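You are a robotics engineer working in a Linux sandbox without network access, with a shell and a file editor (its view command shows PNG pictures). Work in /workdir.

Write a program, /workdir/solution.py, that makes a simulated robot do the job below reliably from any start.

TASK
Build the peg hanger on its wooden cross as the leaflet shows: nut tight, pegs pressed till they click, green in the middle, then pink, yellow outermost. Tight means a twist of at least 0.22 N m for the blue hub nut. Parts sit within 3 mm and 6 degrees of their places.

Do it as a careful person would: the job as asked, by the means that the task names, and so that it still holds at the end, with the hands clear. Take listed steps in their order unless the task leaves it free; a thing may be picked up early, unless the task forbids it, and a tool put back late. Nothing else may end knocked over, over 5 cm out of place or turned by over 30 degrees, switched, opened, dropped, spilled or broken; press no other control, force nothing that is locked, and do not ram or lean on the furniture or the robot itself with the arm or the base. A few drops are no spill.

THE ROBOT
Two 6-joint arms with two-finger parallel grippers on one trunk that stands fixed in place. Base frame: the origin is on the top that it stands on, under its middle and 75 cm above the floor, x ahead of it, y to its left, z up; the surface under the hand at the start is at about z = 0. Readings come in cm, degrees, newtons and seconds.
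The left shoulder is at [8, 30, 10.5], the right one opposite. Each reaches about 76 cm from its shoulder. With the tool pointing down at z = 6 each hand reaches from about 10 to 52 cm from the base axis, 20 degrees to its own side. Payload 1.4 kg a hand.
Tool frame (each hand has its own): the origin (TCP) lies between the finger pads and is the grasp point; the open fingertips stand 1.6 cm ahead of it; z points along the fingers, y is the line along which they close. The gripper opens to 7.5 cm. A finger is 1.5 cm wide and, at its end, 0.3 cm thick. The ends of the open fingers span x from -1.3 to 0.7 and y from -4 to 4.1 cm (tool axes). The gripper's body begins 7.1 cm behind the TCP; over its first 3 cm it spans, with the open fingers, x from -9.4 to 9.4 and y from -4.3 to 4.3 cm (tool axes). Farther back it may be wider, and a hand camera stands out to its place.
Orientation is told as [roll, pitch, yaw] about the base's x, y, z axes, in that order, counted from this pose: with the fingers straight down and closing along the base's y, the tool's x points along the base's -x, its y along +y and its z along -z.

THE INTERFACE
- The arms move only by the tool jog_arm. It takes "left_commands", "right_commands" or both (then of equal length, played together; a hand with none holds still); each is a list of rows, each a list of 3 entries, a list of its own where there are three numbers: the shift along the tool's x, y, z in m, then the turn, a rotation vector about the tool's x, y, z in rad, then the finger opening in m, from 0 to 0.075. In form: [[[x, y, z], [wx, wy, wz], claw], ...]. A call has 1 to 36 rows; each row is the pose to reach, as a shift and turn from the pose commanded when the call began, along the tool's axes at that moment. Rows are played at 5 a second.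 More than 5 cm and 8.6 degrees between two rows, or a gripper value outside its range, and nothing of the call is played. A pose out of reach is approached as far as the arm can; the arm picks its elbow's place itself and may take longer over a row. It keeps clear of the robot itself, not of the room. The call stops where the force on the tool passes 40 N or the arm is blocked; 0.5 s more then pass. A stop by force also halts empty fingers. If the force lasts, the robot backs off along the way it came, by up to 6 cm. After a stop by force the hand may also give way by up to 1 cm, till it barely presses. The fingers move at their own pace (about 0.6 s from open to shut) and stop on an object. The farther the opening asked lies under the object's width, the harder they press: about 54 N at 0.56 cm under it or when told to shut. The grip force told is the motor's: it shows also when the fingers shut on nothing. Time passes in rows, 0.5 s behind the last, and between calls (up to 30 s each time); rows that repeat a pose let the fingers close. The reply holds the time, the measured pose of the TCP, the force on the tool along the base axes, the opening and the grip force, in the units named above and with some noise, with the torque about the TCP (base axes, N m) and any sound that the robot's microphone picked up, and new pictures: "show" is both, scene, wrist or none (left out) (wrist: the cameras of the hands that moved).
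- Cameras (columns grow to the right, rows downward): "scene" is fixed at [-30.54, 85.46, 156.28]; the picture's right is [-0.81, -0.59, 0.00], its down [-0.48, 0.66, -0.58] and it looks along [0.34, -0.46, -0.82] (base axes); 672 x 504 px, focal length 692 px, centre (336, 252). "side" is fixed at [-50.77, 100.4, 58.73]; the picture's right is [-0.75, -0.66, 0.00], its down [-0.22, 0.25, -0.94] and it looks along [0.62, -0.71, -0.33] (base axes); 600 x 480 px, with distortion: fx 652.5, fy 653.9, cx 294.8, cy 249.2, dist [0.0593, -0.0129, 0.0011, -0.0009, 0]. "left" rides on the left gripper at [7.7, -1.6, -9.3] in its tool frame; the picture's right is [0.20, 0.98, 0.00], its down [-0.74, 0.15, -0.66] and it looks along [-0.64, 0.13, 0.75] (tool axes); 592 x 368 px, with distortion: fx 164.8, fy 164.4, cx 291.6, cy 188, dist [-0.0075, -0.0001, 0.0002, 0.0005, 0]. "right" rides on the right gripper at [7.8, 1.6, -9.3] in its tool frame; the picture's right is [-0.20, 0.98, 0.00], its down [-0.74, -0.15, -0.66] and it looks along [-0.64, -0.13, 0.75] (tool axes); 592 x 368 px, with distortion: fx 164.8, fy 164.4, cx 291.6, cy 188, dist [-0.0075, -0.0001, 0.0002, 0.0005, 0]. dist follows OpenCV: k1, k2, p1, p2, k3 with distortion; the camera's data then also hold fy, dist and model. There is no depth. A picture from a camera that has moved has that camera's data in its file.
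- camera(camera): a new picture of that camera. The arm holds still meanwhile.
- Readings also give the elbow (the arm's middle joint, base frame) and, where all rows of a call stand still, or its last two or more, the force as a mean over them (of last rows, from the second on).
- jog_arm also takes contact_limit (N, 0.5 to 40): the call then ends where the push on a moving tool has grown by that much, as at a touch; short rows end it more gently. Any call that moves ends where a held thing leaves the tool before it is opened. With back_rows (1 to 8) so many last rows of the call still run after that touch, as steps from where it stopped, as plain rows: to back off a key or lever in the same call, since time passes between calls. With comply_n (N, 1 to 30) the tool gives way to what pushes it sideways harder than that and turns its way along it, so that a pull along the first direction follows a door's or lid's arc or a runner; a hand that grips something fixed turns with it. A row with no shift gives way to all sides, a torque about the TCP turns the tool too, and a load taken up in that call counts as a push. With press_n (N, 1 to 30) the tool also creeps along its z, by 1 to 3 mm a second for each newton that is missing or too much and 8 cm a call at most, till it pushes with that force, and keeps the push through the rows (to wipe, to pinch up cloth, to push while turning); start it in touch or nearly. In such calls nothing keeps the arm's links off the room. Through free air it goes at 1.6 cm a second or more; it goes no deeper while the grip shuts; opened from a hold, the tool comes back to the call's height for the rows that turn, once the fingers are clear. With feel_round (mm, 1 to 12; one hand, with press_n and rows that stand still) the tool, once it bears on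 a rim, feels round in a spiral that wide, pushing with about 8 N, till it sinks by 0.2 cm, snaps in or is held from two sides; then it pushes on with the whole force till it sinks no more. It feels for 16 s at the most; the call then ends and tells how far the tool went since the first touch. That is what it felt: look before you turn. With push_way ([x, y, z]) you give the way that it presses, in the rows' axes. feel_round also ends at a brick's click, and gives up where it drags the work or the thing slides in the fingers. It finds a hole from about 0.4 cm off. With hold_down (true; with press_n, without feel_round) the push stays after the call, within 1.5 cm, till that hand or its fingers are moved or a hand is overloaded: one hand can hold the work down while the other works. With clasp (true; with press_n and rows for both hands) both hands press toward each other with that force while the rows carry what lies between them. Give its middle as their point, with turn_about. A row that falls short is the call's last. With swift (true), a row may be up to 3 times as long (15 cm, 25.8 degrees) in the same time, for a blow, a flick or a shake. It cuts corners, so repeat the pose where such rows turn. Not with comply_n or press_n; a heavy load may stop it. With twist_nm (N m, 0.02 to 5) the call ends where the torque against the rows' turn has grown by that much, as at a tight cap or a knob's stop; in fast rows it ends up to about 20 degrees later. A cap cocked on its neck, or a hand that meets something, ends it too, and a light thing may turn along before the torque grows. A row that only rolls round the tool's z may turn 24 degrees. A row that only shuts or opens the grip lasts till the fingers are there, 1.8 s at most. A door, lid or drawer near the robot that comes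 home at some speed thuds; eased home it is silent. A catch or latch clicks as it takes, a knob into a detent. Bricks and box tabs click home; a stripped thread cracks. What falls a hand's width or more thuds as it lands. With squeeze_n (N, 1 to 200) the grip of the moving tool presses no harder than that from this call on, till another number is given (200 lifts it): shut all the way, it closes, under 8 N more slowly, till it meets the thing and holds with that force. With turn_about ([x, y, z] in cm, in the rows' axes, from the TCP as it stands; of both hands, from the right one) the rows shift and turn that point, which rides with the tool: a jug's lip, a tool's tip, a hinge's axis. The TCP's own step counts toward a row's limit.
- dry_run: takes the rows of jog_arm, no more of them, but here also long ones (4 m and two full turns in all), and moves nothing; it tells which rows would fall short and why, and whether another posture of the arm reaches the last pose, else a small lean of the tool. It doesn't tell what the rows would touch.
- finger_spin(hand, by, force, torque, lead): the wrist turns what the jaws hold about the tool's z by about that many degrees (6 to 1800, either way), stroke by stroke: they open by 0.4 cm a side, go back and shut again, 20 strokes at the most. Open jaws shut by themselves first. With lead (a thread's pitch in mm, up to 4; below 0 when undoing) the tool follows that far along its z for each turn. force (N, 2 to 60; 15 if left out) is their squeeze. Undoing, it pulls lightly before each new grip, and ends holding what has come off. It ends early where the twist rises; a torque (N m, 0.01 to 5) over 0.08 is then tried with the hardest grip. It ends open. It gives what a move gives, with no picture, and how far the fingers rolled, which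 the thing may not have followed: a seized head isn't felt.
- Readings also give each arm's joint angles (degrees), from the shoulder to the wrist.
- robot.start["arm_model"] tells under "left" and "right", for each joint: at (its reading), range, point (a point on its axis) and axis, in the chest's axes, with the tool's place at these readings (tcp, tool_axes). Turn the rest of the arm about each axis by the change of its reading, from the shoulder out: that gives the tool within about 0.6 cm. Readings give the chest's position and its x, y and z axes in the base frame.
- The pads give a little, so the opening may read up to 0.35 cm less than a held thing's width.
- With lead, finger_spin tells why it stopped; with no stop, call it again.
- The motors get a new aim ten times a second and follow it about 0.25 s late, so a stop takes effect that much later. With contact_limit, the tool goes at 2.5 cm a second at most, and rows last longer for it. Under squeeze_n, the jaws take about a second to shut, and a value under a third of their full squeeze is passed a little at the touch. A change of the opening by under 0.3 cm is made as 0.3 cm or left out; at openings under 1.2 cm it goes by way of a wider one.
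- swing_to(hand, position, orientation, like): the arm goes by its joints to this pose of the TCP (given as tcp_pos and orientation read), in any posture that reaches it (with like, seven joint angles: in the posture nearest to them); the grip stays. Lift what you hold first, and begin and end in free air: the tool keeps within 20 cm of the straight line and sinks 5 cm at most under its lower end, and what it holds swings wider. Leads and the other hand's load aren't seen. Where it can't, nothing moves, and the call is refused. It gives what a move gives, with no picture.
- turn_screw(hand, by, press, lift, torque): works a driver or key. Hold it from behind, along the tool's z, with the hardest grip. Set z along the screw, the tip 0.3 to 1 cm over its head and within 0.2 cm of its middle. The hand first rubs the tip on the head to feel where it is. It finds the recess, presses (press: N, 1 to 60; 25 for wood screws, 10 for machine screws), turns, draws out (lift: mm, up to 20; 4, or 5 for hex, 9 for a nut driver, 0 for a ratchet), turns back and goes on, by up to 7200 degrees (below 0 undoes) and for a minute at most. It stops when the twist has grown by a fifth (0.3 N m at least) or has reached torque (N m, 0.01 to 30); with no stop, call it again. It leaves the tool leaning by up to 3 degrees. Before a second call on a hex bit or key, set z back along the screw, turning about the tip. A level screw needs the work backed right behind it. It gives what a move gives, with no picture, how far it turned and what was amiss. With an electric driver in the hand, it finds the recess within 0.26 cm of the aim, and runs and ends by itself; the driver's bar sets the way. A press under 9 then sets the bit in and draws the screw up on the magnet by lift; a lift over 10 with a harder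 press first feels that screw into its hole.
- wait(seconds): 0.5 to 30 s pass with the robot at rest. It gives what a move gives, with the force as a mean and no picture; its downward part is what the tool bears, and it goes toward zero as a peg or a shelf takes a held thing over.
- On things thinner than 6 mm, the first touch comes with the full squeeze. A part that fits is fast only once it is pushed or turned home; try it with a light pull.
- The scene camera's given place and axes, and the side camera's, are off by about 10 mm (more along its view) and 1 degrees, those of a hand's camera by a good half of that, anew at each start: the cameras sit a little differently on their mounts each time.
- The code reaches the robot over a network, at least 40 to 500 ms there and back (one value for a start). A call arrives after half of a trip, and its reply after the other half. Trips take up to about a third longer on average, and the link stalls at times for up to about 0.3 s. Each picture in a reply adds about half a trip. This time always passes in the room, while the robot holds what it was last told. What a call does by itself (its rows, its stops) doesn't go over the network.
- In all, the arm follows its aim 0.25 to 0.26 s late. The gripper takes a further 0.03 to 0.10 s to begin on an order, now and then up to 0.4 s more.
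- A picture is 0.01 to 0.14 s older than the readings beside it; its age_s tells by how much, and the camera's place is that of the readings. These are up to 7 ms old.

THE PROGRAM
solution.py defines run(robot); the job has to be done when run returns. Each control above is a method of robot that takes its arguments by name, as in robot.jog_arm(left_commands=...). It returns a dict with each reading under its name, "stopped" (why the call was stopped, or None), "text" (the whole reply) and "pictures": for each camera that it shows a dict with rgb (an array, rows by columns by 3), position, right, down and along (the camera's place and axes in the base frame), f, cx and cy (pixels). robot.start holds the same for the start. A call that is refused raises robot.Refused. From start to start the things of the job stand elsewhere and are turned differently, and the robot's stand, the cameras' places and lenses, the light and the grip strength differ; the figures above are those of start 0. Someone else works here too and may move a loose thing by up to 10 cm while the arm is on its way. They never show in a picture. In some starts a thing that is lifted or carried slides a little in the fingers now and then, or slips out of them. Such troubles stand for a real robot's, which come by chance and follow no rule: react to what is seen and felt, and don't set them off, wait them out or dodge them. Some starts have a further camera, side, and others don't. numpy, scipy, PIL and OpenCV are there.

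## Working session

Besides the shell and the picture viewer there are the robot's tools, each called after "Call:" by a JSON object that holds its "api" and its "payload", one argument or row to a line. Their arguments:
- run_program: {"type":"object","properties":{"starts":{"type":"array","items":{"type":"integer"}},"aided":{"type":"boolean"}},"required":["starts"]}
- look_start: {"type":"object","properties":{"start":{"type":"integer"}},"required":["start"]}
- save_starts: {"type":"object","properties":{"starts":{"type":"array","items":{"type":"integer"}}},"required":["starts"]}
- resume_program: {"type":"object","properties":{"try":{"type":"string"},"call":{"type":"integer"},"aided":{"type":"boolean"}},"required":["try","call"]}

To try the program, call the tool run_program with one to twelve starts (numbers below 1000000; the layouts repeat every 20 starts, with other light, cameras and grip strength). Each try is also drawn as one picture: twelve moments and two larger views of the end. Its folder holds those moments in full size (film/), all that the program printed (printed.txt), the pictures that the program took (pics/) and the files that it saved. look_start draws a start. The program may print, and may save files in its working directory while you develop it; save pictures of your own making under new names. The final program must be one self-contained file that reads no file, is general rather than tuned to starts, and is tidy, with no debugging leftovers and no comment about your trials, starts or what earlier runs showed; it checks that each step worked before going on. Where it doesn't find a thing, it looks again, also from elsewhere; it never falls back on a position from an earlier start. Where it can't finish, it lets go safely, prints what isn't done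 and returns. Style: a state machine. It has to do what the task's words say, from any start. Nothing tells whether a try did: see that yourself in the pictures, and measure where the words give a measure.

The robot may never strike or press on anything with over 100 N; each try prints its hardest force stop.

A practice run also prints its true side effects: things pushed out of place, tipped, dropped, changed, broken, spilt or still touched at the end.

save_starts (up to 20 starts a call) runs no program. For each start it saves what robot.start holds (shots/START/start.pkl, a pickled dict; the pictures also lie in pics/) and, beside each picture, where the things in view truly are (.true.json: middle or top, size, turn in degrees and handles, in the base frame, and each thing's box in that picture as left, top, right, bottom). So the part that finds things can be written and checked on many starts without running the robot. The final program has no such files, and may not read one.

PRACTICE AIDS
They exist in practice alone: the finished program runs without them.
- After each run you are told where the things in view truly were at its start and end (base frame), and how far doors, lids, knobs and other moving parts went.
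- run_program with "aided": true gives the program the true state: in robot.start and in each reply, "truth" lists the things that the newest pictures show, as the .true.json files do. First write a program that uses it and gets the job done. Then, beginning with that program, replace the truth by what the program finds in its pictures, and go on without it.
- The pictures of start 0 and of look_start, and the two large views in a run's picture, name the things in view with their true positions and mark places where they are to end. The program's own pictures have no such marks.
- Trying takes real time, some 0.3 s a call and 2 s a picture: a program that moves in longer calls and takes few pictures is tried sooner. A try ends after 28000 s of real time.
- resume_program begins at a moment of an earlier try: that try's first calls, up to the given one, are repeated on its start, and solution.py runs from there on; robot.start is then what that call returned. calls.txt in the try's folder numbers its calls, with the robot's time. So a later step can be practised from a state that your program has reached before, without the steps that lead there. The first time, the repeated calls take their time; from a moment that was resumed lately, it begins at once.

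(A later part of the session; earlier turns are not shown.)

```bash
cd /workdir; cat src/60_build.py
```

```text
# ---------------------------------------------------------------------------
# The state machine
# ---------------------------------------------------------------------------
State = enum.Enum('State', 'LOCATE SURVEY CHOOSE FETCH CARRY ALIGN PRESS SET_DOWN SCREW TIGHTEN RECOVER FINISH')

MAX_SETBACKS, MAX_STEPS = 30, 500
TWIST = 0.55  # N m, as read: the 0.22 that the nut needs, the joints' friction and a margin
NUT_HOME = HUB_TOP + BAR_TOP
# How far a part that has been measured may have moved by itself, loose or on the hanger.
LOOSE = spread(0.2, 2)
PLAY = {HUB_KIND: spread((0.08, 0.08, 0.01), 0.03), NUT_KIND: spread((0.08, 0.08, 0.1), 0.03),
        ARM_KIND: spread((0.08, 0.08, 0.03), (0.3, 0.2, 1.5)),
        **{kind: spread(0.15, 2) for kind in PEG_KINDS.values()}}
# Spots on the table, and once more those where the kit is laid out.
TABLE_SPOTS = np.array([(x, y, 1.5) for x in range(-18, 19, 6) for y in range(-42, 48, 5)]
                       + [(x, y, 1.5) for x in range(-15, 16, 5) for y in range(15, 46, 5)]
                       + [(x, y, 4.5) for x in range(-8, 9, 4) for y in range(-32, -17, 3)])
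# Offsets along and across a seat at which a part that didn't go on is tried again.
PECKS = [(0, 0), (0, 0), (0, 0.17), (0, -0.17), (0.17, 0), (-0.17, 0)]


class Builder:
    def __init__(self, robot):
        self.cell = Cell(robot)
        self.nut = next(seat for seat in self.cell.seats if seat.kind is NUT_KIND)
        self.located, self.searches, self.plan, self.surveyed, self.setbacks = False, 0, None, None, 0
        self.turned, self.twist, self.mishaps = 0, 0, 0

    def run(self):
        state = State.LOCATE
        for _ in range(MAX_STEPS):
            if state is State.FINISH or self.setbacks > MAX_SETBACKS:
                break
            try:
                state = getattr(self, state.name.lower())()
            except Trouble as trouble:
                print(f'{state.name}: {trouble}')
                self.setbacks += 1
                state = State.RECOVER
        self.finish()

    # --- finding things ----------------------------------------------------
    def locate(self):
        """Find the board, and calibrate both arms and their cameras on it."""
        cell = self.cell
        if self.searches:
            rows = {f'{hand.side}_commands': [[[0] * 3, [0] * 3, OPEN / 100]] for hand in cell.hands}
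            cell.call('jog_arm', show='both', **rows)
        guesses = board_guesses([Picture(cell.readings['pictures'][name]) for name in ('left', 'right', 'scene')])
        board, cell.leaflet = guesses[self.searches // 2 % len(guesses)], LEAFLET_ZONE
        self.searches += 1
        for hand in cell.hands:
            hand.calibration, hand.bias = Calibration(inverse(board) @ hand.shoulder, hand.joints()), np.eye(4)
        for hand in cell.hands:
            hand.find_mount()
        for hand, side in zip(cell.hands, (1, -1)):
            hand.opening = PEG_THICKNESS
            for roll in (0, 40, -40):
                hand.view(np.array([0, 9.0 * side, 8]), 8, roll, room=4)
                if hand.find_mount() and hand.look(lost=True).located:
                    break
            else:
                raise Trouble(f'the {hand.side} hand does not see the board')
            hand.opening = OPEN
            if side > 0:
                hand.view(np.array([-4.0, 22, 2]), 16)
                hand.look()
        self.located, self.searches = True, 1
        return State.SURVEY

    def survey(self):
        """Look the table over: measure the known parts anew and seek those that are missing."""
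        cell, pictures, taken = self.cell, [], []
        kinds = dict.fromkeys(seat.kind for seat in cell.seats)
        for _ in range(4):
            if any(cell.missing(kind) for kind in kinds):
                pictures = pictures[-8:] + cell.look_around(TABLE_SPOTS, 5 if taken else 8, taken)
            else:
                spots = [apply(part.place, part.kind.core[::4]) for part in cell.parts[1:] if part not in cell.loose()]
                pictures += cell.look_around(np.vstack(spots or [TABLE_SPOTS]), 4, taken)
            if len(pictures) < 2:
                self.located = False
                raise Trouble('the board is not seen where it was')
            if cell.leaflet is LEAFLET_ZONE:
                cell.find_leaflet(pictures)
            for part in cell.lying():
                self.confirm(part, pictures)
            for kind in kinds:
                if cell.missing(kind):
                    for place in find_parts(kind, cell.missing(kind), pictures, cell.bodies()):
                        cell.add(Part(kind, place))
            if not any(cell.missing(kind) for kind in kinds):
                break
        self.surveyed = self.progress()
        return State.CHOOSE

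    def confirm(self, part, pictures):
        """Measure a known part; forget it if it is gone, and free its seat if it is off that."""
        cell = self.cell
        seat = next((seat for seat in cell.seats if seat.part is part), None)
        fit = cell.measure(part, pictures, LOOSE if part in cell.loose() else PLAY[part.kind], (12, 6, 3, 2))
        free_arm = seat is not None and seat.kind is ARM_KIND and self.nut.part is None
        if part is cell.hub or fit.count < 30 or any(child.parent is seat and child.part for child in cell.seats):
            return
        if seat is None or free_arm:
            gone = fit.support < (0.45 if len(pictures) > 2 else 0.3) or free_arm and not sits(part.place, seat)
        else:
            gone = fit.support < 0.25 and seat.kind is not ARM_KIND
        if gone:
            cell.forget(part)

    def progress(self):
        return sum(seat.part is not None for seat in self.cell.seats), self.twist >= TWIST

    def choose(self):
        """Go on with the leaflet's next step; all is looked over before the nut, after it and at the end."""
        cell = self.cell
        if self.nut.part is None:
            self.turned, self.twist = 0, 0
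        elif self.twist < TWIST:
            return State.SCREW
        seat = next((seat for seat in cell.seats if seat.part is None), None)
        if (seat is None or seat.kind in (NUT_KIND, PEG_KINDS[GREEN])) and self.surveyed != self.progress():
            return State.SURVEY
        if seat is None:
            return State.FINISH
        if not cell.loose(seat.kind):
            self.setbacks += 8
            raise Trouble(f'no {seat.kind.name} is to be seen')
        self.plan = next_plan(cell, seat)
        return State.FETCH

    # --- moving a part -----------------------------------------------------
    def fetch(self):
        """Hover over the part, make sure of its place, take it and lift it."""
        cell, plan = self.cell, self.plan
        hand, part = plan.hand, plan.part
        take, hand.opening = part.place @ plan.grasp, plan.opening
        if hand.apart(hand.joints_at(take[None]), hand.opening)[0] < 5:
            cell.other(hand).rest()
        hand.travel(hand.in_the_open(take, headroom(part, take) + 2), [hand])
        picture, known = hand.look(), part.place
        fit = best_likeness(part.kind, [picture], cell.bodies(part), known, trusted=True)
        if fit.support < 0.55 or fit.hits < 25:
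            cell.forget(part)
            raise Trouble(f'the {part.kind.name} is no longer where it was')
        part.place = nearest_alike(part.kind, fit.place, known)
        if max(np.divide(gap(part.place, known), (0.6, 8))) > 1:
            self.setbacks += 0.5
            return State.CHOOSE
        for other in cell.loose():
            if other is not part and gap(other.place, known)[0] < 14:
                self.confirm(other, [picture])
                if other not in cell.parts:
                    raise Trouble(f'a {other.kind.name} nearby has moved')
        take = part.place @ plan.grasp
        hand.glide(hand.raised(take, headroom(part, take) + 1), 1.2)
        if np.hypot(*hand.settle(hand.raised(take, headroom(part, take) + 0.8), 0.3)[:2]) > 0.5:
            raise Trouble(f'the fingers do not get over the {part.kind.name}')
        hand.glide(take, 0.6, [hand])
        if cell.measure(part, [hand.look()], spread(0.12, 1.2)).absent:
            raise Trouble(f'the {part.kind.name} is not between the fingers')
        take = part.place @ plan.grasp
        if np.linalg.norm(hand.settle(take, 0.17)) > 0.5:
            raise Trouble(f'the fingers do not get down to the {part.kind.name}')
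        slide = to_twist(inverse(hand.tool()) @ take)
        hand.fingers(SHUT)
        if not hand.holds(plan.width):
            raise Trouble(f'the fingers did not shut squarely on the {part.kind.name}')
        hand.part, hand.grip = part, from_twist(slide * (1, 0, 1, 0, 1, 0)) @ inverse(plan.grasp)
        self.mishaps = 0
        hand.glide(hand.raised(take, 1.6), 0.6)
        hand.glide(hand.raised(take, 3.5))
        return State.CARRY if plan.seat else State.SET_DOWN

    def bring(self):
        """Take the held part to above where it is to go, and the other hand to where it sees that."""
        plan = self.plan
        hand, put = plan.hand, plan.end @ inverse(plan.hand.grip)
        hand.travel(hand.raised(put, plan.part.kind.entry + 3))
        afresh = plan.seat is not None and plan.seat.failures > 0 and plan.seat.failures % 2 == 0
        low = hand.raised(put, 1.5)
        self.cell.watch(hand, [put, low], plan.part.kind, low @ hand.grip, afresh)

    def carry(self):
        """Bring the part over its seat, and see whether it can be set on as it sits in the fingers."""
        cell, plan = self.cell, self.plan
        hand = plan.hand
        self.bring()
        self.sight()
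        self.plan = direct(cell, [hand], plan.part, plan.seat) or detour(cell, [hand], plan.part, plan.seat)
        if self.plan is None:
            self.plan = plan
            raise Trouble(f'the {plan.part.kind.name} can be neither set on nor laid down')
        self.plan.width = plan.width
        return State.ALIGN if self.plan.seat else State.SET_DOWN

    def sight(self):
        """Measure the held part and what it goes on; returns the part's pose in its seat's frame."""
        cell, plan = self.cell, self.plan
        if not plan.hand.holds(plan.width):
            raise Trouble(f'the {plan.part.kind.name} has slipped')
        pictures, parent = cell.look(), plan.seat.parent.part
        if not cell.gauge(plan.hand, pictures):
            raise Trouble(f'the {plan.part.kind.name} is not seen in the fingers')
        cell.measure(parent, pictures, PLAY[parent.kind])
        plan.end = nearest_alike(plan.part.kind, plan.seat.place(), plan.end)
        return inverse(plan.end) @ plan.hand.held()

    def above(self, height):
        """The tool's pose that holds the part this high over its seat."""
        plan = self.plan
        peck = PECKS[plan.seat.failures % len(PECKS)]
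        return plan.end @ pose((*peck, height)) @ inverse(plan.hand.grip)

    def align(self):
        """Come down to just above the pin, bolt or stud, till the part is seen to be in line with it."""
        cell, plan = self.cell, self.plan
        hand, low = plan.hand, plan.seat.kind.entry + 0.5
        if gap(hand.tool(), self.above(low))[1] > 30:
            self.bring()
        for height in (low + 1.2, low + 0.6):
            hand.glide(hand.raised(self.above(0), height), 0.8)
        for _ in range(4):
            hand.glide(self.above(low), 0.4, cell.hands)
            self.sight()
            shift, turn = hand.held()[:2, 3] - (self.above(0) @ hand.grip)[:2, 3], gap(hand.tool(), self.above(0))[1]
            if np.linalg.norm(shift) < 0.12 and turn < 1.5:
                return State.PRESS
            if turn > 4:
                return State.CARRY
        return State.PRESS

    def press(self):
        """Lower the part onto its seat; press it home if it has gone on, else lift it for another try."""
        cell, plan = self.cell, self.plan
        hand, seat, kind, clicks = plan.hand, plan.seat, plan.seat.kind, cell.clicks
        snaps = kind in PEG_KINDS.values()

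        def clicked():
            if snaps and cell.clicks > clicks:
                seat.part = plan.part
            return seat.part is not None

        hand.glide(self.above(-0.2), 0.3)
        hand.push(hand.held()[:3, 3], [min(kind.force, 9)])
        if not clicked():
            x, y, z = self.sight()[:3, 3]
            if snaps and (z < 0.5 or np.hypot(x, y) < 0.1):
                hand.push(hand.held()[:3, 3], [15, 20, 25, 30], clicked)
            elif not snaps and sits(hand.held(), seat):
                seat.part = plan.part
        if not clicked():
            seat.failures += 1
            self.setbacks += 0.3
            hand.glide(hand.raised(self.above(0), kind.entry + 1.5), 0.6)
            return State.CARRY
        if kind is ARM_KIND:
            hand.glide(turned(hand.tool(), plan.end[:3, 3], EZ, -2))
        self.let_go(hand, seat.place() if kind is NUT_KIND else plan.end)
        cell.arms_apart = ARMS_APART
        self.confirm(plan.part, cell.look())
        return State.CHOOSE if seat.part else State.SURVEY

    def let_go(self, hand, place):
        """Open the fingers a little, leaving the part at `place`, and rise clear of it along the pads."""
        part, tool = hand.part, hand.tool()
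        part.place = place
        hand.fingers(min(hand.reading('width') + 1.1, OPEN))
        hand.part, across = None, tool[:3, 1]
        tool = shifted(tool, -1.5 * across * (1, 1, 0) * across[2] / max(1 - across[2] ** 2, 0.2))
        hand.glide(hand.raised(tool, 1.5), 0.8)
        hand.glide(hand.raised(tool, max(headroom(part, tool) + 1.5, 3)), show=self.cell.hands)

    def set_down(self):
        """Lay the held part on the mat; one that is let go leaning is sought again."""
        cell, plan = self.cell, self.plan
        hand, part = plan.hand, plan.part
        self.bring()
        for height in (1.2, -0.1):
            if not hand.holds(plan.width):
                raise Trouble(f'the {part.kind.name} has slipped')
            cell.gauge(hand, cell.look())
            hand.glide(hand.raised(plan.end @ inverse(hand.grip), height), 0.4, cell.hands if height > 0 else ())
        self.let_go(hand, plan.end)
        self.setbacks += 0.3
        if plan.end[2, 2] > 0.99 and cell.measure(part, cell.look(), LOOSE).good:
            return State.CHOOSE
        cell.forget(part)
        return State.SURVEY

    # --- the nut -----------------------------------------------------------
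    def stroke(self):
        """The hand and the tool poses of the longest clockwise stroke about the hub's bolt."""
        axis = pose((*self.cell.hub.place[:2, 3], self.nut.part.place[2, 3]))
        yaws, strokes = axis @ np.array([pose(turn=rot(EZ, -yaw)) for yaw in range(0, 720, 7)]), []
        for hand, tilt in itertools.product(self.cell.hands, (0, -8, -15, -22)):
            tools = yaws @ pinch((0, 0, 1.45), 0, tilt, SHALLOW)
            joints = hand.joints_at(tools)
            runs, _ = ndimage.label((leeway(joints) > 3) & (np.abs(np.diff(joints[:, 5], prepend=0)) < 20))
            run = runs == np.bincount(runs, runs > 0).argmax()
            length = run.sum() * runs.any()
            strokes.append((length + tilt / 6 + 8 * (hand is self.plan.hand), hand, tools[run]))
        return max(strokes, key=lambda stroke: stroke[0])[1:]

    def grip_nut(self, hand, tools, squeeze):
        """Take the nut by its body, in the first of the poses of a stroke."""
        cell, nut = self.cell, self.nut.part
        hand.opening = NUT_WIDTH + 1.3
        turn = ((heading(tools[0][:3, 1]) - heading(hand.tool()[:3, 1])) + 20) % 360 - 20
        back = np.array([turned(shifted(tools[0], 0.5 * EZ), nut.place[:3, 3], EZ, -a)
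                         for a in np.linspace(turn, 0, 2 + int(turn / 18))])
        if max(np.divide(gap(hand.tool(), back[0]), (1.2, 4))) < 1 and leeway(hand.joints_at(back)).min() > 0:
            hand.play(hand.joints_at(np.concatenate([back[1:], back[-1:]])), swift=True)
        else:
            hand.travel(hand.raised(tools[0], 3.5))
            cell.watch(hand, [*tools[::4], tools[-1], tools[0]], NUT_KIND, nut.place)
        hand.glide(tools[0], 0.8, cell.hands)
        pictures, height = cell.look(), nut.place[2, 3]
        cell.measure(cell.hub, pictures, PLAY[HUB_KIND])
        if cell.measure(nut, pictures, PLAY[NUT_KIND]).absent:
            raise Trouble('the nut is not seen on the bolt')
        tools = shifted(tools, (0, 0, nut.place[2, 3] - height))
        if gap(hand.tool(), tools[0])[0] > 0.25:
            hand.glide(tools[0])
        hand.fingers(SHUT, squeeze)
        if not hand.holds(NUT_WIDTH):
            raise Trouble('the fingers did not shut squarely on the nut')
        return tools

    def screw(self):
        """One stroke of the nut with a light grip, which ends where the twist rises."""
        nut = self.nut.part
        hand, tools = self.stroke()
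        tools = self.grip_nut(hand, tools, 14)
        lead = PITCH * 7 / 360 * np.arange(len(tools))
        engaged = nut.place[2, 3] < BOLT_TOP - NUT_KIND.entry - 0.15
        down = lead if engaged else lead + np.minimum(np.arange(len(tools)) / 6, 0.7)
        met = hand.play(hand.joints_at(np.array([shifted(t, -d * EZ) for t, d in zip(tools, down)])[1:]), twist_nm=0.12)
        turn = ((heading(tools[0][:3, 1]) - heading(hand.tool()[:3, 1])) + 20) % 360 - 20
        if not engaged:
            hand.glide(turned(shifted(tools[0], -PITCH * turn / 360 * EZ), nut.place[:3, 3], EZ, -turn))
        hand.fingers(NUT_WIDTH + 1.3)
        self.turned += turn
        nut.place = shifted(nut.place, -PITCH * turn / 360 * EZ)
        if nut.place[2, 3] < NUT_HOME + 0.2 and (met or self.turned > 2400):
            return State.TIGHTEN
        if met or self.turned > 3600:
            self.setbacks += 1
        return State.SCREW

    def tighten(self):
        """Turn the nut on in small steps with a hard grip till the twist is there."""
        nut = self.nut.part
        hand, tools = self.stroke()
        tools = self.grip_nut(hand, tools[len(tools) // 4:], 200)

        def turn(degrees):
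            tool = hand.tool()
            hand.jog([to_twist(inverse(tool) @ turned(tool, nut.place[:3, 3], EZ, degrees))] * 2)
            lever = (hand.tool()[:3, 3] - nut.place[:3, 3]) / 100
            return hand.reading('torque')[2] + np.cross(lever, hand.reading('contact_force'))[2]

        twists = [0, 0]
        for _ in range(min(len(tools) * 2, 40)):
            twists.append(turn(-1.5 if twists[-1] > TWIST else -2 if twists[-1] > 0.15 else -3.5))
            if min(twists[-3:]) >= TWIST or min(twists[-2:]) >= TWIST + 0.2:
                self.twist = twists[-1]
                break
        twist = twists[-1]
        for _ in range(12):
            if twist > 0.06:
                twist = turn(1.5)
        if self.twist:
            self.centre_hanger(hand, turn)
        tool = hand.tool()
        hand.fingers(NUT_WIDTH + 1.3)
        if not self.twist:
            self.setbacks += 1
            return State.TIGHTEN
        hand.glide(hand.raised(tool, 3.5))
        return State.CHOOSE

    def centre_hanger(self, hand, turn):
        """The hub has play in the cross: turn the hanger back till its arms lie along the fins."""
        cell = self.cell
        arms = [seat for seat in cell.seats if seat.kind is ARM_KIND]
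        for _ in range(3):
            pictures = cell.look()
            seen = [seat for seat in arms if cell.measure(seat.part, pictures, PLAY[ARM_KIND], (14, 7, 3, 2)).good]
            askew = np.mean([heading((inverse(seat.local) @ seat.part.place)[:3, 0]) for seat in seen] or 0)
            if askew > -0.7 or turn(min(-askew, 1.3)) < -0.12:
                break

    # --- setbacks and the end ----------------------------------------------
    def recover(self):
        """Get clear of the work; lay down a part that is still held, else look the table over."""
        cell, plan = self.cell, self.plan
        for hand in cell.hands:
            hand.ease()
        if not self.located:
            return State.LOCATE
        for hand in cell.hands:
            if hand.part and any(seat.part is hand.part for seat in cell.seats):
                self.let_go(hand, plan.end)
            elif hand.part and hand.reading('width') > 0.5:
                return self.recover_with_part(hand)
            elif hand.part:
                cell.forget(hand.part)
            elif plan and plan.hand is hand:
                hand.shunned.append(plan.part.place @ plan.grasp)
        for hand in cell.hands:
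            if hand.reading('width') > 0.5 and hand.opening == SHUT:
                hand.fingers(min(hand.reading('width') + 1.1, OPEN))
            if hand.clearance(hand.joints()[None], cell.obstacles(), hand.reading('width'))[0] < 1.5:
                hand.glide(hand.raised(hand.tool(), 4), 0.8)
        return State.SURVEY

    def recover_with_part(self, hand):
        """Try once more; then lay the part on the mat, where it was taken, at last on what is below."""
        cell, part = self.cell, hand.part
        self.mishaps += 1
        if self.mishaps > 5:
            with contextlib.suppress(Trouble):
                hand.glide(shifted(hand.tool(), (MAT_TOP - hand.held()[2, 3]) * EZ), 0.5, contact_limit=10)
            self.let_go(hand, hand.held())
            cell.forget(part)
            return State.SURVEY
        if hand.clearance(hand.joints()[None], cell.obstacles(), hand.reading('width'))[0] < 1.5:
            hand.glide(hand.raised(hand.tool(), 2.5), 0.8)
        if self.mishaps == 1 and self.plan.seat:
            return State.CARRY
        hand.shunned.append(self.plan.end @ inverse(hand.grip))
        back = Plan(0, hand, part, None, inverse(hand.grip), hand.reading('width'), OPEN, part.place)
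        seat = next(seat for seat in cell.seats if seat.part is None)
        self.plan = self.mishaps < 4 and detour(cell, [hand], part, seat) or back
        return State.SET_DOWN

    def finish(self):
        """Put down what is held, draw both hands back and tell what is not done."""
        cell = self.cell
        for _ in range(7 * self.located):
            try:
                if self.recover() is State.SET_DOWN:
                    self.set_down()
                for hand in cell.hands:
                    hand.rest()
                break
            except Trouble as trouble:
                print(f'FINISH: {trouble}')
        undone = [f'a {seat.kind.name} is not on' for seat in cell.seats if seat.part is None]
        undone += [f'a {seat.kind.name} is off its place' for seat in cell.seats
                   if seat.part is not None and seat is not self.nut and not sits(seat.part.place, seat)]
        undone += ['the nut is not tight'] if self.twist < TWIST else []
        print('Not done: ' + '; '.join(undone) if undone else 'The hanger is built.')


def run(robot):
    Builder(robot).run()
```

```bash
cd /workdir; cat src/45_cell.py src/25_kinds.py; cat dev/t69.py dev/t70.py
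```

```text
# ---------------------------------------------------------------------------
# The robot and everything that it knows of
# ---------------------------------------------------------------------------
LEAFLET_ZONE = leaflet(pose((15, -2.7, 0)), 27)  # kept clear of till the leaflet has been measured
# How a part may have slid between the fingers: along the tool's x and z, and about its y.
SLIDES = ([(0, 0, 0), (0, 0.8, 0)] + [(x, z, 0) for x in (-0.7, 0.7) for z in (0, 1)]
          + [(0, z, turn) for z in (0, 1) for turn in (-12, 12, -25, 25)])


class Cell:
    def __init__(self, robot):
        self.robot, self.readings, self.clicks = robot, robot.start, 0
        self.arms_apart = ARMS_APART  # grows while the robot finds its arms too near each other
        self.hands = [Hand(self, side) for side in ('left', 'right')]
        self.hub = Part(HUB_KIND, pose())
        self.seats = seats_on(Seat(HUB_KIND, None, pose(), self.hub))
        self.parts, self.leaflet = [self.hub], LEAFLET_ZONE

    def call(self, control, **arguments):
        try:
            self.readings = getattr(self.robot, control)(**arguments)
        except self.robot.Refused as refusal:
            raise Trouble(f'{control} was refused: {refusal}') from refusal
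        self.clicks += any(sound in str(self.readings.get('heard')) for sound in ('snap', 'click'))
        for hand in self.hands:
            hand.shot = (self.readings.get('pictures') or {}).get(hand.side)
        return self.readings

    def other(self, hand):
        return self.hands[hand is self.hands[0]]

    def lying(self, without=None):
        held = [hand.part for hand in self.hands]
        return [part for part in self.parts if part is not without and part not in held]

    def loose(self, kind=None):
        seated = [self.hub] + [seat.part for seat in self.seats]
        return [part for part in self.lying() if part not in seated and kind in (None, part.kind)]

    def missing(self, kind):
        return sum(seat.kind is kind for seat in self.seats) - sum(part.kind is kind for part in self.parts)

    def add(self, part):
        """Take note of a part that has been found, loose or on a seat."""
        self.parts.append(part)
        for seat in self.seats:
            if seat.kind is part.kind and seat.part is None and seat.parent.part and sits(part.place, seat):
                seat.part = part

    def forget(self, part):
        self.parts.remove(part)
        for holder in self.seats + self.hands:
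            if holder.part is part:
                holder.part = None

    def bodies(self, without=None):
        """All that shows in pictures but for the robot and its load, the board first."""
        things = [self.leaflet] + self.lying(without)
        return [(BOARD, pose()), (ROOM, pose())] + [(thing.kind.shape, thing.place) for thing in things]

    def obstacles(self, without=None, beneath=GROUND + RAIL_BLOCKS):
        left, right = (hand.calibration.base()[:3, 3] * (1, 1, 0) for hand in self.hands)
        robot = pose((left + right) / 2, rot(EZ, heading(left - right) - 90))
        robot = robot @ pose(-self.hands[0].shoulder[0, 3] * EX)
        blocks = beneath + FURNITURE + [(robot @ at, size) for at, size in MAST]
        if self.parts == [self.hub]:
            blocks.append(block(-14, 14, -36, 46, 0, 7.7))
        things = [self.leaflet] + self.lying(without)
        return Obstacles(blocks + [(thing.place @ at, size) for thing in things for at, size in thing.kind.hull])

    def look(self):
        """Pictures of both hands, but for one that can't be located while the other can."""
        if any(hand.shot is None for hand in self.hands):
            self.hands[0].jog([np.zeros(6)], self.hands)
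        pictures = [hand.look() for hand in self.hands]
        return [picture for picture, hand in zip(pictures, self.hands) if picture.located or hand.part] or pictures

    def look_around(self, spots, count, taken):
        """Pictures from the views that add most to what those in the list `taken` show of the spots."""
        views = [(hand, tool) for hand in self.hands for tool in hand.overviews]
        quality, lines = (np.concatenate(a) for a in zip(*(hand.coverage(hand.overviews, spots) for hand in self.hands)))
        gain, pictures = quality.copy(), []
        for k in range(len(taken) + count):
            if k == len(taken):
                taken.append(gain.sum(1).argmax())
            likeness = np.exp(((lines * lines[taken[k]]).sum(2) - 1) / 0.1)
            gain *= 1 - quality[taken[k]] * (0.5 + 0.5 * likeness)
        for hand, tool in (views[k] for k in sorted(taken[-count:], key=lambda k: views[k][1][1, 3])):
            hand.opening = OPEN
            try:
                hand.travel(tool, [hand])
            except NoWay:
                continue
            pictures.append(hand.look())
        return [picture for picture in pictures if picture.located]

    def find_leaflet(self, pictures):
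        """Measure where behind the board the leaflet stands."""
        others = [(BOARD, pose()), (ROOM, pose()), (HUB, pose())]
        views, place = [(picture, others + picture.hands) for picture in pictures], pose((17, -3, 0))
        for shift in (0, 2.5, -2.5, 5, -5):
            fit = Fit(views, [(LEAFLET_FACE, pose())], place, spread((2, 4, 0.1), (0.1, 1, 3)),
                      reaches=(12, 8, 4, 2.5), start=shifted(place, shift * EY))
            if fit.support > 0.8 and fit.hits > 100:
                self.leaflet = leaflet(fit.place, 21.3)
                return

    def measure(self, part, pictures, info, reaches=(8, 4, 2.5)):
        """Fit a lying part near its known place, which is updated if the pictures bear the fit out."""
        bodies = self.bodies(part) + [body for hand in self.hands for body in hand.load(hand.tool())]
        fit = fit_part(part.kind, pictures, bodies, part.place, info, reaches=reaches)
        if fit.good:
            part.place = fit.place
        return fit

    def gauge(self, hand, pictures):
        """Measure how a part sits in the fingers, between which it may have slid; False if it isn't seen."""
        tool, place, bodies = hand.tool(), hand.held(), self.bodies()

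        def fit(x, z, turn, doubt):
            info = spread((0.2 * doubt, 0.07, 0.2 * doubt), (1, 3 * doubt, 1))
            return fit_part(hand.part.kind, pictures, bodies, place, info, tool @ pose(0.8 * EZ), (10, 5, 2.5),
                            tool @ pose((x, 0, z), rot(EY, turn)) @ hand.grip)

        best = fit(0, 0, 0, 1)
        to_beat = best.score + 0.08
        for slide in SLIDES:
            if best.support > 0.75:
                break
            slid = fit(*slide, 4)
            if slid.score > to_beat:
                best, to_beat = slid, slid.score
        if best.good:
            hand.grip = inverse(tool) @ best.place
        return best.good

    def watch(self, worker, tools, kind, place, afresh=False):
        """Have the idle hand look from the side at where a part will be, clear of the worker's poses.

        The last of the poses is that in which the worker is to be watched. The view is the one that
        best makes up for what the worker's own camera can't tell; `afresh` asks for another one.
        """
        hand, spot = self.other(worker), apply(place, kind.middle)
        hand.opening = SHUT
        views = np.concatenate([hand.tool()[None], shifted(hand.side_views, spot + EZ)])
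        cameras = views @ hand.mount
        lines = spot - cameras[:, :3, 3]
        seen = np.einsum('nij,ni->nj', cameras[:, :3, :3], lines)
        costs = np.linalg.norm(lines, axis=1) / 8 - np.abs(unit(lines) @ tools[-1][:3, 1]) - unit(lines)[:, 2]
        costs[0] -= 0.6
        costs += 4 * afresh * np.exp((unit(lines) @ unit(lines[0]) - 1) / 0.15)
        framed = (np.abs(seen[:, :2]) < seen[:, 2:] * (1.4, 0.8)).all(1) & (views[:, 2, 3] > 10.5)
        order = [k for k in np.argsort(costs) if framed[k]]
        bodies = [(kind.shape, place), (gripper_shape(BAR_WIDTH), tools[-1])]
        bodies += [body for body in self.bodies() if body[1] is not place]
        known, choices = spread(0.5, 8) + worker.sharpness(tools[-1], bodies), []
        sweep = worker.joints_at(np.array([worker.tool(), *tools]))
        for k in itertools.islice(hand.free_poses(views, order, 2, sweep), 100):
            doubt = np.linalg.inv(known + hand.sharpness(views[k], bodies + [(gripper_shape(SHUT), views[k])]))
            choices.append((costs[k] + 40 * np.sqrt(np.trace(doubt[:3, :3])), k))
        for _, k in sorted(choices)[:6]:
            with contextlib.suppress(NoWay):
                return hand.go(hand.calibration.joints(views[k]), self.hands) if k else None
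        return hand.go(hand.home)
# ---------------------------------------------------------------------------
# Kinds of parts: how they look, how they can be held, and where they belong
# ---------------------------------------------------------------------------
DEEP, SHALLOW, TIPS = (-0.4, 0, 0.4), (-0.05, 0, 1.15), (0.1, 0, 1.45)


def pinch(point, yaw, tilt, pad):
    """Tool pose, tilted about its closing axis, that has its own point `pad` at `point`."""
    return pose(point, rot(EZ, yaw) @ rot(EY, tilt) @ TOOL_DOWN) @ pose(-np.array(pad, float))


@dataclass(eq=False)
class Kind:
    """What the program knows of one kind of part. Everything is given in the part's frame."""
    name: str
    colour: int
    shape: Shape
    hull: list          # blocks that cover it
    balls: list = ()    # the same as balls, for when it is carried
    core: list = ()     # points that show its colour from every side
    axis: tuple = (0, 0, 1)  # its long axis
    rests: list = ()    # turns in which it tends to lie, the upright one first
    likes: list = ()    # moves after which it covers much the same pixels
    topples: list = ()  # (cost, turn) in which it may be let go to come upright, or onto its side
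    pinches: list = ()  # (cost, point, turn of the closing axis from y, pad, width, good for seating)
    yaws: list = (0,)   # turns about its z after which it is the same
    entry: float = STUD  # how far above its seat it meets the pin, bolt or stud
    force: float = 0    # with which it is pressed home (N)

    def middle(self):
        return np.mean(self.core, 0)

    def ups(self):
        """The directions that may point up when it lies at rest."""
        return np.array([rot(EZ, yaw) @ rest[2] for rest in self.rests for yaw in self.yaws])

    def restfulness(self, place):
        """1 for a pose that lies flat on one of its rests, less for one that leans."""
        return (self.ups @ place[2, :3]).max()

    def grasps(self):
        """Costs, tool poses, widths and fitness for seating of all grasps with room for the fingers."""
        found, hull = [], Obstacles(self.hull)
        for cost, point, axis, pad, width, proper in self.pinches:
            tools = np.array([pose(point, axis) @ pinch((0, 0, 0), yaw, tilt, pad)
                              for yaw in (0, 180) for tilt in range(-180, 180, 4)])
            balls = gripper_balls(width + 0.2)
            centres = apply(tools, balls[:, :3])
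            tools = tools[(hull.distance(centres) > balls[:, 3] + 0.08).all(1)]
            found += [(cost, tool, width, proper) for yaw in self.yaws if yaw < 180
                      for tool in pose(turn=rot(EZ, yaw)) @ tools]
        return [np.array(column) for column in zip(*found)]


HUB_KIND = Kind('hub', BLUE, HUB, [drum(0.7, HUB_TOP, BOLT_TOP)])
ARM_KIND = Kind(
    'white arm', WHITE, ARM,
    hull=[drum(0.8, 0, BAR_TOP), block(0, 10.35, -0.6, 0.6, 0, BAR_TOP)]
    + [drum(0.3, BAR_TOP, BAR_TOP + STUD, x) for x in ARM_STUDS.values()],
    balls=[(x, 0, 0.8, 0.9) for x in np.linspace(0, 9.7, 9)],
    core=[(x, 0, 0.55) for x in np.linspace(0.6, 10, 14)] + [(-0.55, 0, 0.55), (0, 0.5, 0.55), (0, -0.5, 0.55)],
    axis=(1, 0, 0), rests=[rot(EX, roll) for roll in (0, 90, -90, 140, -140)],
    likes=[turned(turned(pose(), (0, 0, 0.55), EX, roll), (4.75, 0, 0), EZ, yaw)
           for yaw in (0, 180) for roll in (0, 90, -90, 180)],
    topples=[(cost, rot(EX, side * roll)) for side in (1, -1)
             for cost, roll in ((0, 0), (2, 20), (3, 30), (4, 36), (30, 110), (30, 124))],
    pinches=[(abs(x - 3.4) / 2 + extra, (x, 0, 0.6), np.eye(3), pad, BAR_WIDTH, True)
             for x in (3.4, 4.6, 6.0, 7.4) for extra, pad in ((0, SHALLOW), (0.8, TIPS))]
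    + [(abs(x - 6.4) / 4 + extra, (x, 0, BAR_TOP / 2), rot(EX, 90), pad, BAR_TOP, False)
       for x in (2.4, 6.4, 7.2) for extra, pad in ((1, SHALLOW), (1.8, TIPS))],
    force=8)
NUT_KIND = Kind(
    'blue nut', BLUE, NUT,
    hull=[drum(2.9, 0, 0.35), drum(1.7, 0.35, NUT_TOP), drum(0.3, NUT_TOP, NUT_TOP + STUD)],
    balls=[(x, y, 0.3, 0.6) for x, y in arc(0, 0, 2.4)] + [(0, 0, 1.5, 1.8)],
    core=[(x, y, z) for r, z, n in ((2.6, 0.17, 14), (1.4, 1.8, 8)) for x, y in arc(0, 0, r, n=n)],
    rests=[rot(EX, tilt) for tilt in (0, 125, 146)],
    likes=[turned(pose(), (0, 0, 0.6), EX, roll) for roll in (0, 180)],
    topples=[(0, np.eye(3))] + [(tilt / 10, rot((x, y, 0), tilt)) for tilt in (25, 40, 55) for x, y in arc(0, 0, 1)],
    pinches=[(0, (0, 0, 1.25), np.eye(3), SHALLOW, NUT_WIDTH, True),
             (0.8, (0, 0, 1.45), np.eye(3), SHALLOW, NUT_WIDTH, True),
             (2, (0, 0, 0.17), np.eye(3), SHALLOW, FLANGE_WIDTH, False)],
    yaws=range(0, 360, 20), entry=0.1, force=3)
PEG_KINDS = {colour: Kind(
    name, colour, PEGS[colour],
    hull=[drum(0.6, 0, 1.3)] + [block(-x, x, -0.65, 0.65, z0, z1) for x, z0, z1 in (
        (1.08, 1.3, 2.3), (0.9, 2.3, 3), (0.77, 3, 5.4), (0.6, 5.4, 6.2))],
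    balls=[(0, 0, z, 0.9) for z in np.linspace(0.7, 5.5, 6)],
    core=[(0, 0, z) for z in (0.3, 0.9, 3.3, 3.9, 5.4, 5.9)]
    + [(side * x, 0, z) for side in (1, -1) for x, z in ((0.85, 1.7), (0.55, 2.6), (0.55, 4.7))],
    rests=[np.eye(3), rot(EX, 90), rot(EY, 95)],
    likes=[turned(pose(turn=rot(EZ, yaw)), (0, 0, 3.1), EY, flip) for yaw in (0, 45, 90, 135) for flip in (0, 180)],
    topples=[(0, np.eye(3))],
    pinches=[(abs(z - 3.8) / 2 + extra, (0, 0, z), np.eye(3), pad, PEG_THICKNESS, True)
             for z in (3.8, 4.5, 5.2, 5.7) for extra, pad in ((0, DEEP), (1.5, SHALLOW), (2.5, TIPS))]
    + [(extra, (0, 0, z), rot(EZ, 90), pad, PEG_HEAD_WIDTH, False)
       for z in (4.2, 4.8) for extra, pad in ((2, SHALLOW), (2.5, TIPS))],
    yaws=(0, 180), force=22) for colour, name in ((GREEN, 'green peg'), (PINK, 'pink peg'), (YELLOW, 'yellow peg'))}


@dataclass(eq=False)
class Part:
    kind: Kind
    place: np.ndarray


@dataclass(eq=False)
class Seat:
    """Where a part belongs, as a pose on the part that sits on the parent seat."""
    kind: Kind
    parent: 'Seat'
    local: np.ndarray
    part: Part = None
    failures: int = 0

    def place(self):
        return self.parent.part.place @ self.local


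def leaflet(place, half):
    """The leaflet on its stand, `half` wide to either side of the middle of its lower edge."""
    lower, upper = ([(x, -half, z), (19, -half, z), (19, half, z), (x, half, z)] for x, z in ((0, 0), (17, 29)))
    hull = [block(0, 15, -half, half, 0, 33.6, LEAFLET_LEAN)]
    return Part(Kind('leaflet', OTHER, Shape([loft(lower, upper, OTHER, False)]), hull), place)


def seats_on(hub):
    """The seats in the leaflet's order: arms, nut, green peg, pink pegs, yellow pegs."""
    arms = [Seat(ARM_KIND, hub, QUARTERS[k] @ pose((PIN_RADIUS, 0, HUB_TOP))) for k in (0, 1, 3, 2)]
    nut = Seat(NUT_KIND, hub, pose((0, 0, BOLT_TOP - NUT_KIND.entry)))
    green = Seat(PEG_KINDS[GREEN], nut, pose((0, 0, NUT_TOP), rot(EZ, 90)))
    return arms + [nut, green] + [Seat(PEG_KINDS[colour], arm, pose((ARM_STUDS[colour], 0, BAR_TOP)))
                                  for colour in (PINK, YELLOW) for arm in arms]


def nearest_alike(kind, place, known):
    """`place` with that one of the part's like yaws which is nearest to a known pose."""
    return min((place @ pose(turn=rot(EZ, yaw)) for yaw in kind.yaws), key=lambda like: gap(like, known)[1])


def sits(place, seat):
    """Whether a part at this pose is down on its seat."""
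    off = inverse(seat.place()) @ nearest_alike(seat.kind, place, seat.place())
    shift, turn = gap(off, pose())
    if seat.kind is NUT_KIND:
        shift, turn = np.hypot(*off[:2, 3]) + max(off[2, 3], 0), angle(off[:3, 2], EZ)
    return shift < 0.3 and turn < 6 and (seat.kind is not ARM_KIND or angle(off[:3, 2], EZ) < 2.5)


def headroom(part, tool):
    """How far the tool has to rise for its finger tips to be above a part."""
    return apply(part.place, part.kind.shape.corners)[:, 2].max() - apply(tool, [(0.7, 0, 1.6), (-0.5, 0, 1.6)])[:, 2].min()
exec(open('/workdir/dev/dv.py').read())
S=states(14,64); cell=[s for s in S if s[1]=='choose'][-1][2]; part=cell.loose(ARM_KIND)[0]
old=from_itself
def from_itself(j,p): return old(j,p)+0.6
h=cell.hands[0]; h.shunned=[]; seat=next(s for s in cell.seats if s.part is None)
topples=[(c,t) for c,t in ARM_KIND.topples if t[2,2]>0.5]
for margin in (2.2,1.2):
  seen=set()
  for p,up in lay_downs(cell,[h],part,seat,topples,margin):
    key=tuple(p.grasp[:3].round(2).ravel())
    if key in seen: continue
    seen.add(key); take=p.part.place@p.grasp; q=h.joints_at(take[None]); c=h.cover(p.opening,False)
    if len(seen)<14: print(margin,'%.1f'%p.cost,q[0].round(0),'d %.1f sp %.1f'%((from_itself(q,c[:,:3])-c[:,3]).min(),h.spare(take[None],cell.obstacles(),p.opening)[0]),p.grasp[:3,3].round(1),'end',p.end[:3,3].round(0),'roll %.0f'%angle(p.end[:3,2],EZ),'eff %.1f'%h.effort((p.end@p.grasp)[None])[0])
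exec(open('/workdir/dev/dv.py').read())
S=states(14,64); cell=[s for s in S if s[1]=='choose'][-1][2]; part=cell.loose(ARM_KIND)[0]
old=from_itself
def from_itself(j,p): return old(j,p)+0.6
h=cell.hands[0]; h.shunned=[]; seat=next(s for s in cell.seats if s.part is None)
costs,grasps,widths,proper=ARM_KIND.grasps; T=part.place@grasps; e=h.effort(T); ok=np.flatnonzero(np.isfinite(e))
q=h.joints_at(T[ok]); sp=h.spare(T[ok],cell.obstacles(),2.3); c=h.cover(2.3,False); D=from_itself(q,c[:,:3])-c[:,3]
topples=[(c,t) for c,t in ARM_KIND.topples if t[2,2]>0.5]; middle=ARM_KIND.middle
leans = np.array([pose(middle, turn) @ pose(-middle) for _, turn in topples]); leans[:, 2, 3] = -(leans[:, 2, :3] @ ARM_KIND.shape.corners.T).min(1)
for k in np.argsort(-sp)[:14]:
    best=[]
    for places,obst in resting_places(cell,part):
        ends=(np.array(places)[:,None]@leans); ee=h.effort(ends@grasps[ok[k]]); best.append(ee.min(0).round(1))
    fr,rad=h.free(q[k:k+1],cell.obstacles(),2.3,rises=(0,1,2.2,3.5))
    print('sp %.1f d %.1f'%(sp[k],D[k].min()),c[D[k].argmin()].round(1),q[k].round(0),grasps[ok[k]][:3,3].round(1),'lean %.0f'%angle(T[ok[k]][:3,2],-EZ),np.min(best,0))
```

```bash
cd /workdir; ls shots | head -50 | tr '\n' ' '; ls shots/4 shots/4/pics 2>/dev/null; ls runs | tail -30 | tr '\n' ' '; export OMP_NUM_THREADS=1; timeout 300 python dev/t70.py
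```

```text
0 1 10 11 12 13 14 15 16 17 18 19 2 3 4 5 6 7 8 9 shots/4:
pics
start.pkl

shots/4/pics:
000_left.json
000_left.png
000_left.true.json
000_right.json
000_right.png
000_right.true.json
000_scene.json
000_scene.png
000_scene.true.json
000_side.json
000_side.png
000_side.true.json
012_start27 012_start29 012_start31 012_start34 012_start35 012_start36 012_start38 013_start42 013_start43 013_start44 013_start49 013_start51 013_start55 013_start56 013_start57 013_start58 013_start59 014_start60 014_start61 014_start64 014_start65 014_start66 014_start67 014_start72 014_start74 014_start75 014_start79 015_start4 016_start4 017_start4 sp 0.4 d 0.4 [-5.4  3.4 -7.6  1.9] [ 57. -15. 148.  61.  -8. -36.] [ 7.7 -1.4  0.6] lean 17 [inf inf inf inf inf inf 2.2 2. ]
sp 0.2 d 0.2 [-5.4  3.4 -7.6  1.9] [ 56. -15. 148.  60.  -8. -37.] [ 7.5 -1.1  0.6] lean 17 [inf inf inf inf inf inf 2.2 2. ]
sp 0.1 d 0.1 [-5.4  3.4 -7.6  1.9] [ 59. -10. 146.  61. -10. -34.] [ 7.8 -1.3  0.6] lean 21 [inf inf inf inf inf inf 2.2 2. ]
sp 0.0 d 0.0 [-0.7  3.4 -7.6  1.9] [ 54. -19. 149.  61.  -7. -39.] [ 7.6 -1.4  0.6] lean 13 [inf inf inf inf inf inf 2.1 1.9]
sp -0.0 d -0.0 [-5.4  3.4 -7.6  1.9] [ 57. -12. 148.  62. -10. -35.] [ 7.  -1.3  0.6] lean 21 [inf inf inf inf inf inf 2.2 2. ]
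sp -0.0 d -0.0 [-0.7  3.4 -7.6  1.9] [ 54. -19. 150.  60.  -7. -40.] [ 7.4 -1.1  0.6] lean 13 [inf inf inf inf inf inf 2.1 1.9]
sp -0.1 d -0.1 [-0.7  3.4 -7.6  1.9] [ 55. -16. 149.  61.  -9. -38.] [ 6.9 -1.4  0.6] lean 17 [inf inf inf inf inf inf 2.2 2. ]
sp -0.1 d -0.1 [-5.4  3.4 -7.6  1.9] [ 58. -10. 147.  61. -10. -34.] [ 7.5 -1.1  0.6] lean 21 [inf inf inf inf inf inf 2.2 2. ]
sp -0.2 d -0.2 [-0.7  3.4 -7.6  1.9] [ 54. -17. 149.  61.  -9. -39.] [ 6.7 -1.1  0.6] lean 17 [inf inf inf inf inf inf 2.2 2. ]
sp -0.2 d -0.2 [-5.4  3.4 -7.6  1.9] [ 57. -12. 148.  61. -11. -36.] [ 6.7 -1.1  0.6] lean 21 [inf inf inf inf inf inf 2.2 2. ]
sp -0.3 d -0.3 [-5.4  3.4 -7.6  1.9] [ 61.  -2. 145.  62. -13. -30.] [ 7.2 -1.2  0.6] lean 29 [inf inf inf inf inf inf inf 2.1]
sp -0.4 d -0.4 [-5.4  3.4 -7.6  1.9] [ 59.  -7. 146.  62. -12. -32.] [ 7.1 -1.3  0.6] lean 25 [inf inf inf inf inf inf inf  2.]
sp -0.4 d -0.4 [-0.7  3.4 -7.6  1.9] [ 51. -24. 150.  61.  -4. -43.] [ 7.5 -1.4  0.6] lean 9 [inf inf inf inf inf inf 2.1 1.9]
sp -0.4 d 0.3 [-0.7 -3.4 -7.6  1.9] [-54.  -6. 148.  62.  15.  30.] [ 1.9 -1.   0.6] lean 27 [inf inf inf inf inf inf inf 2.1]
```

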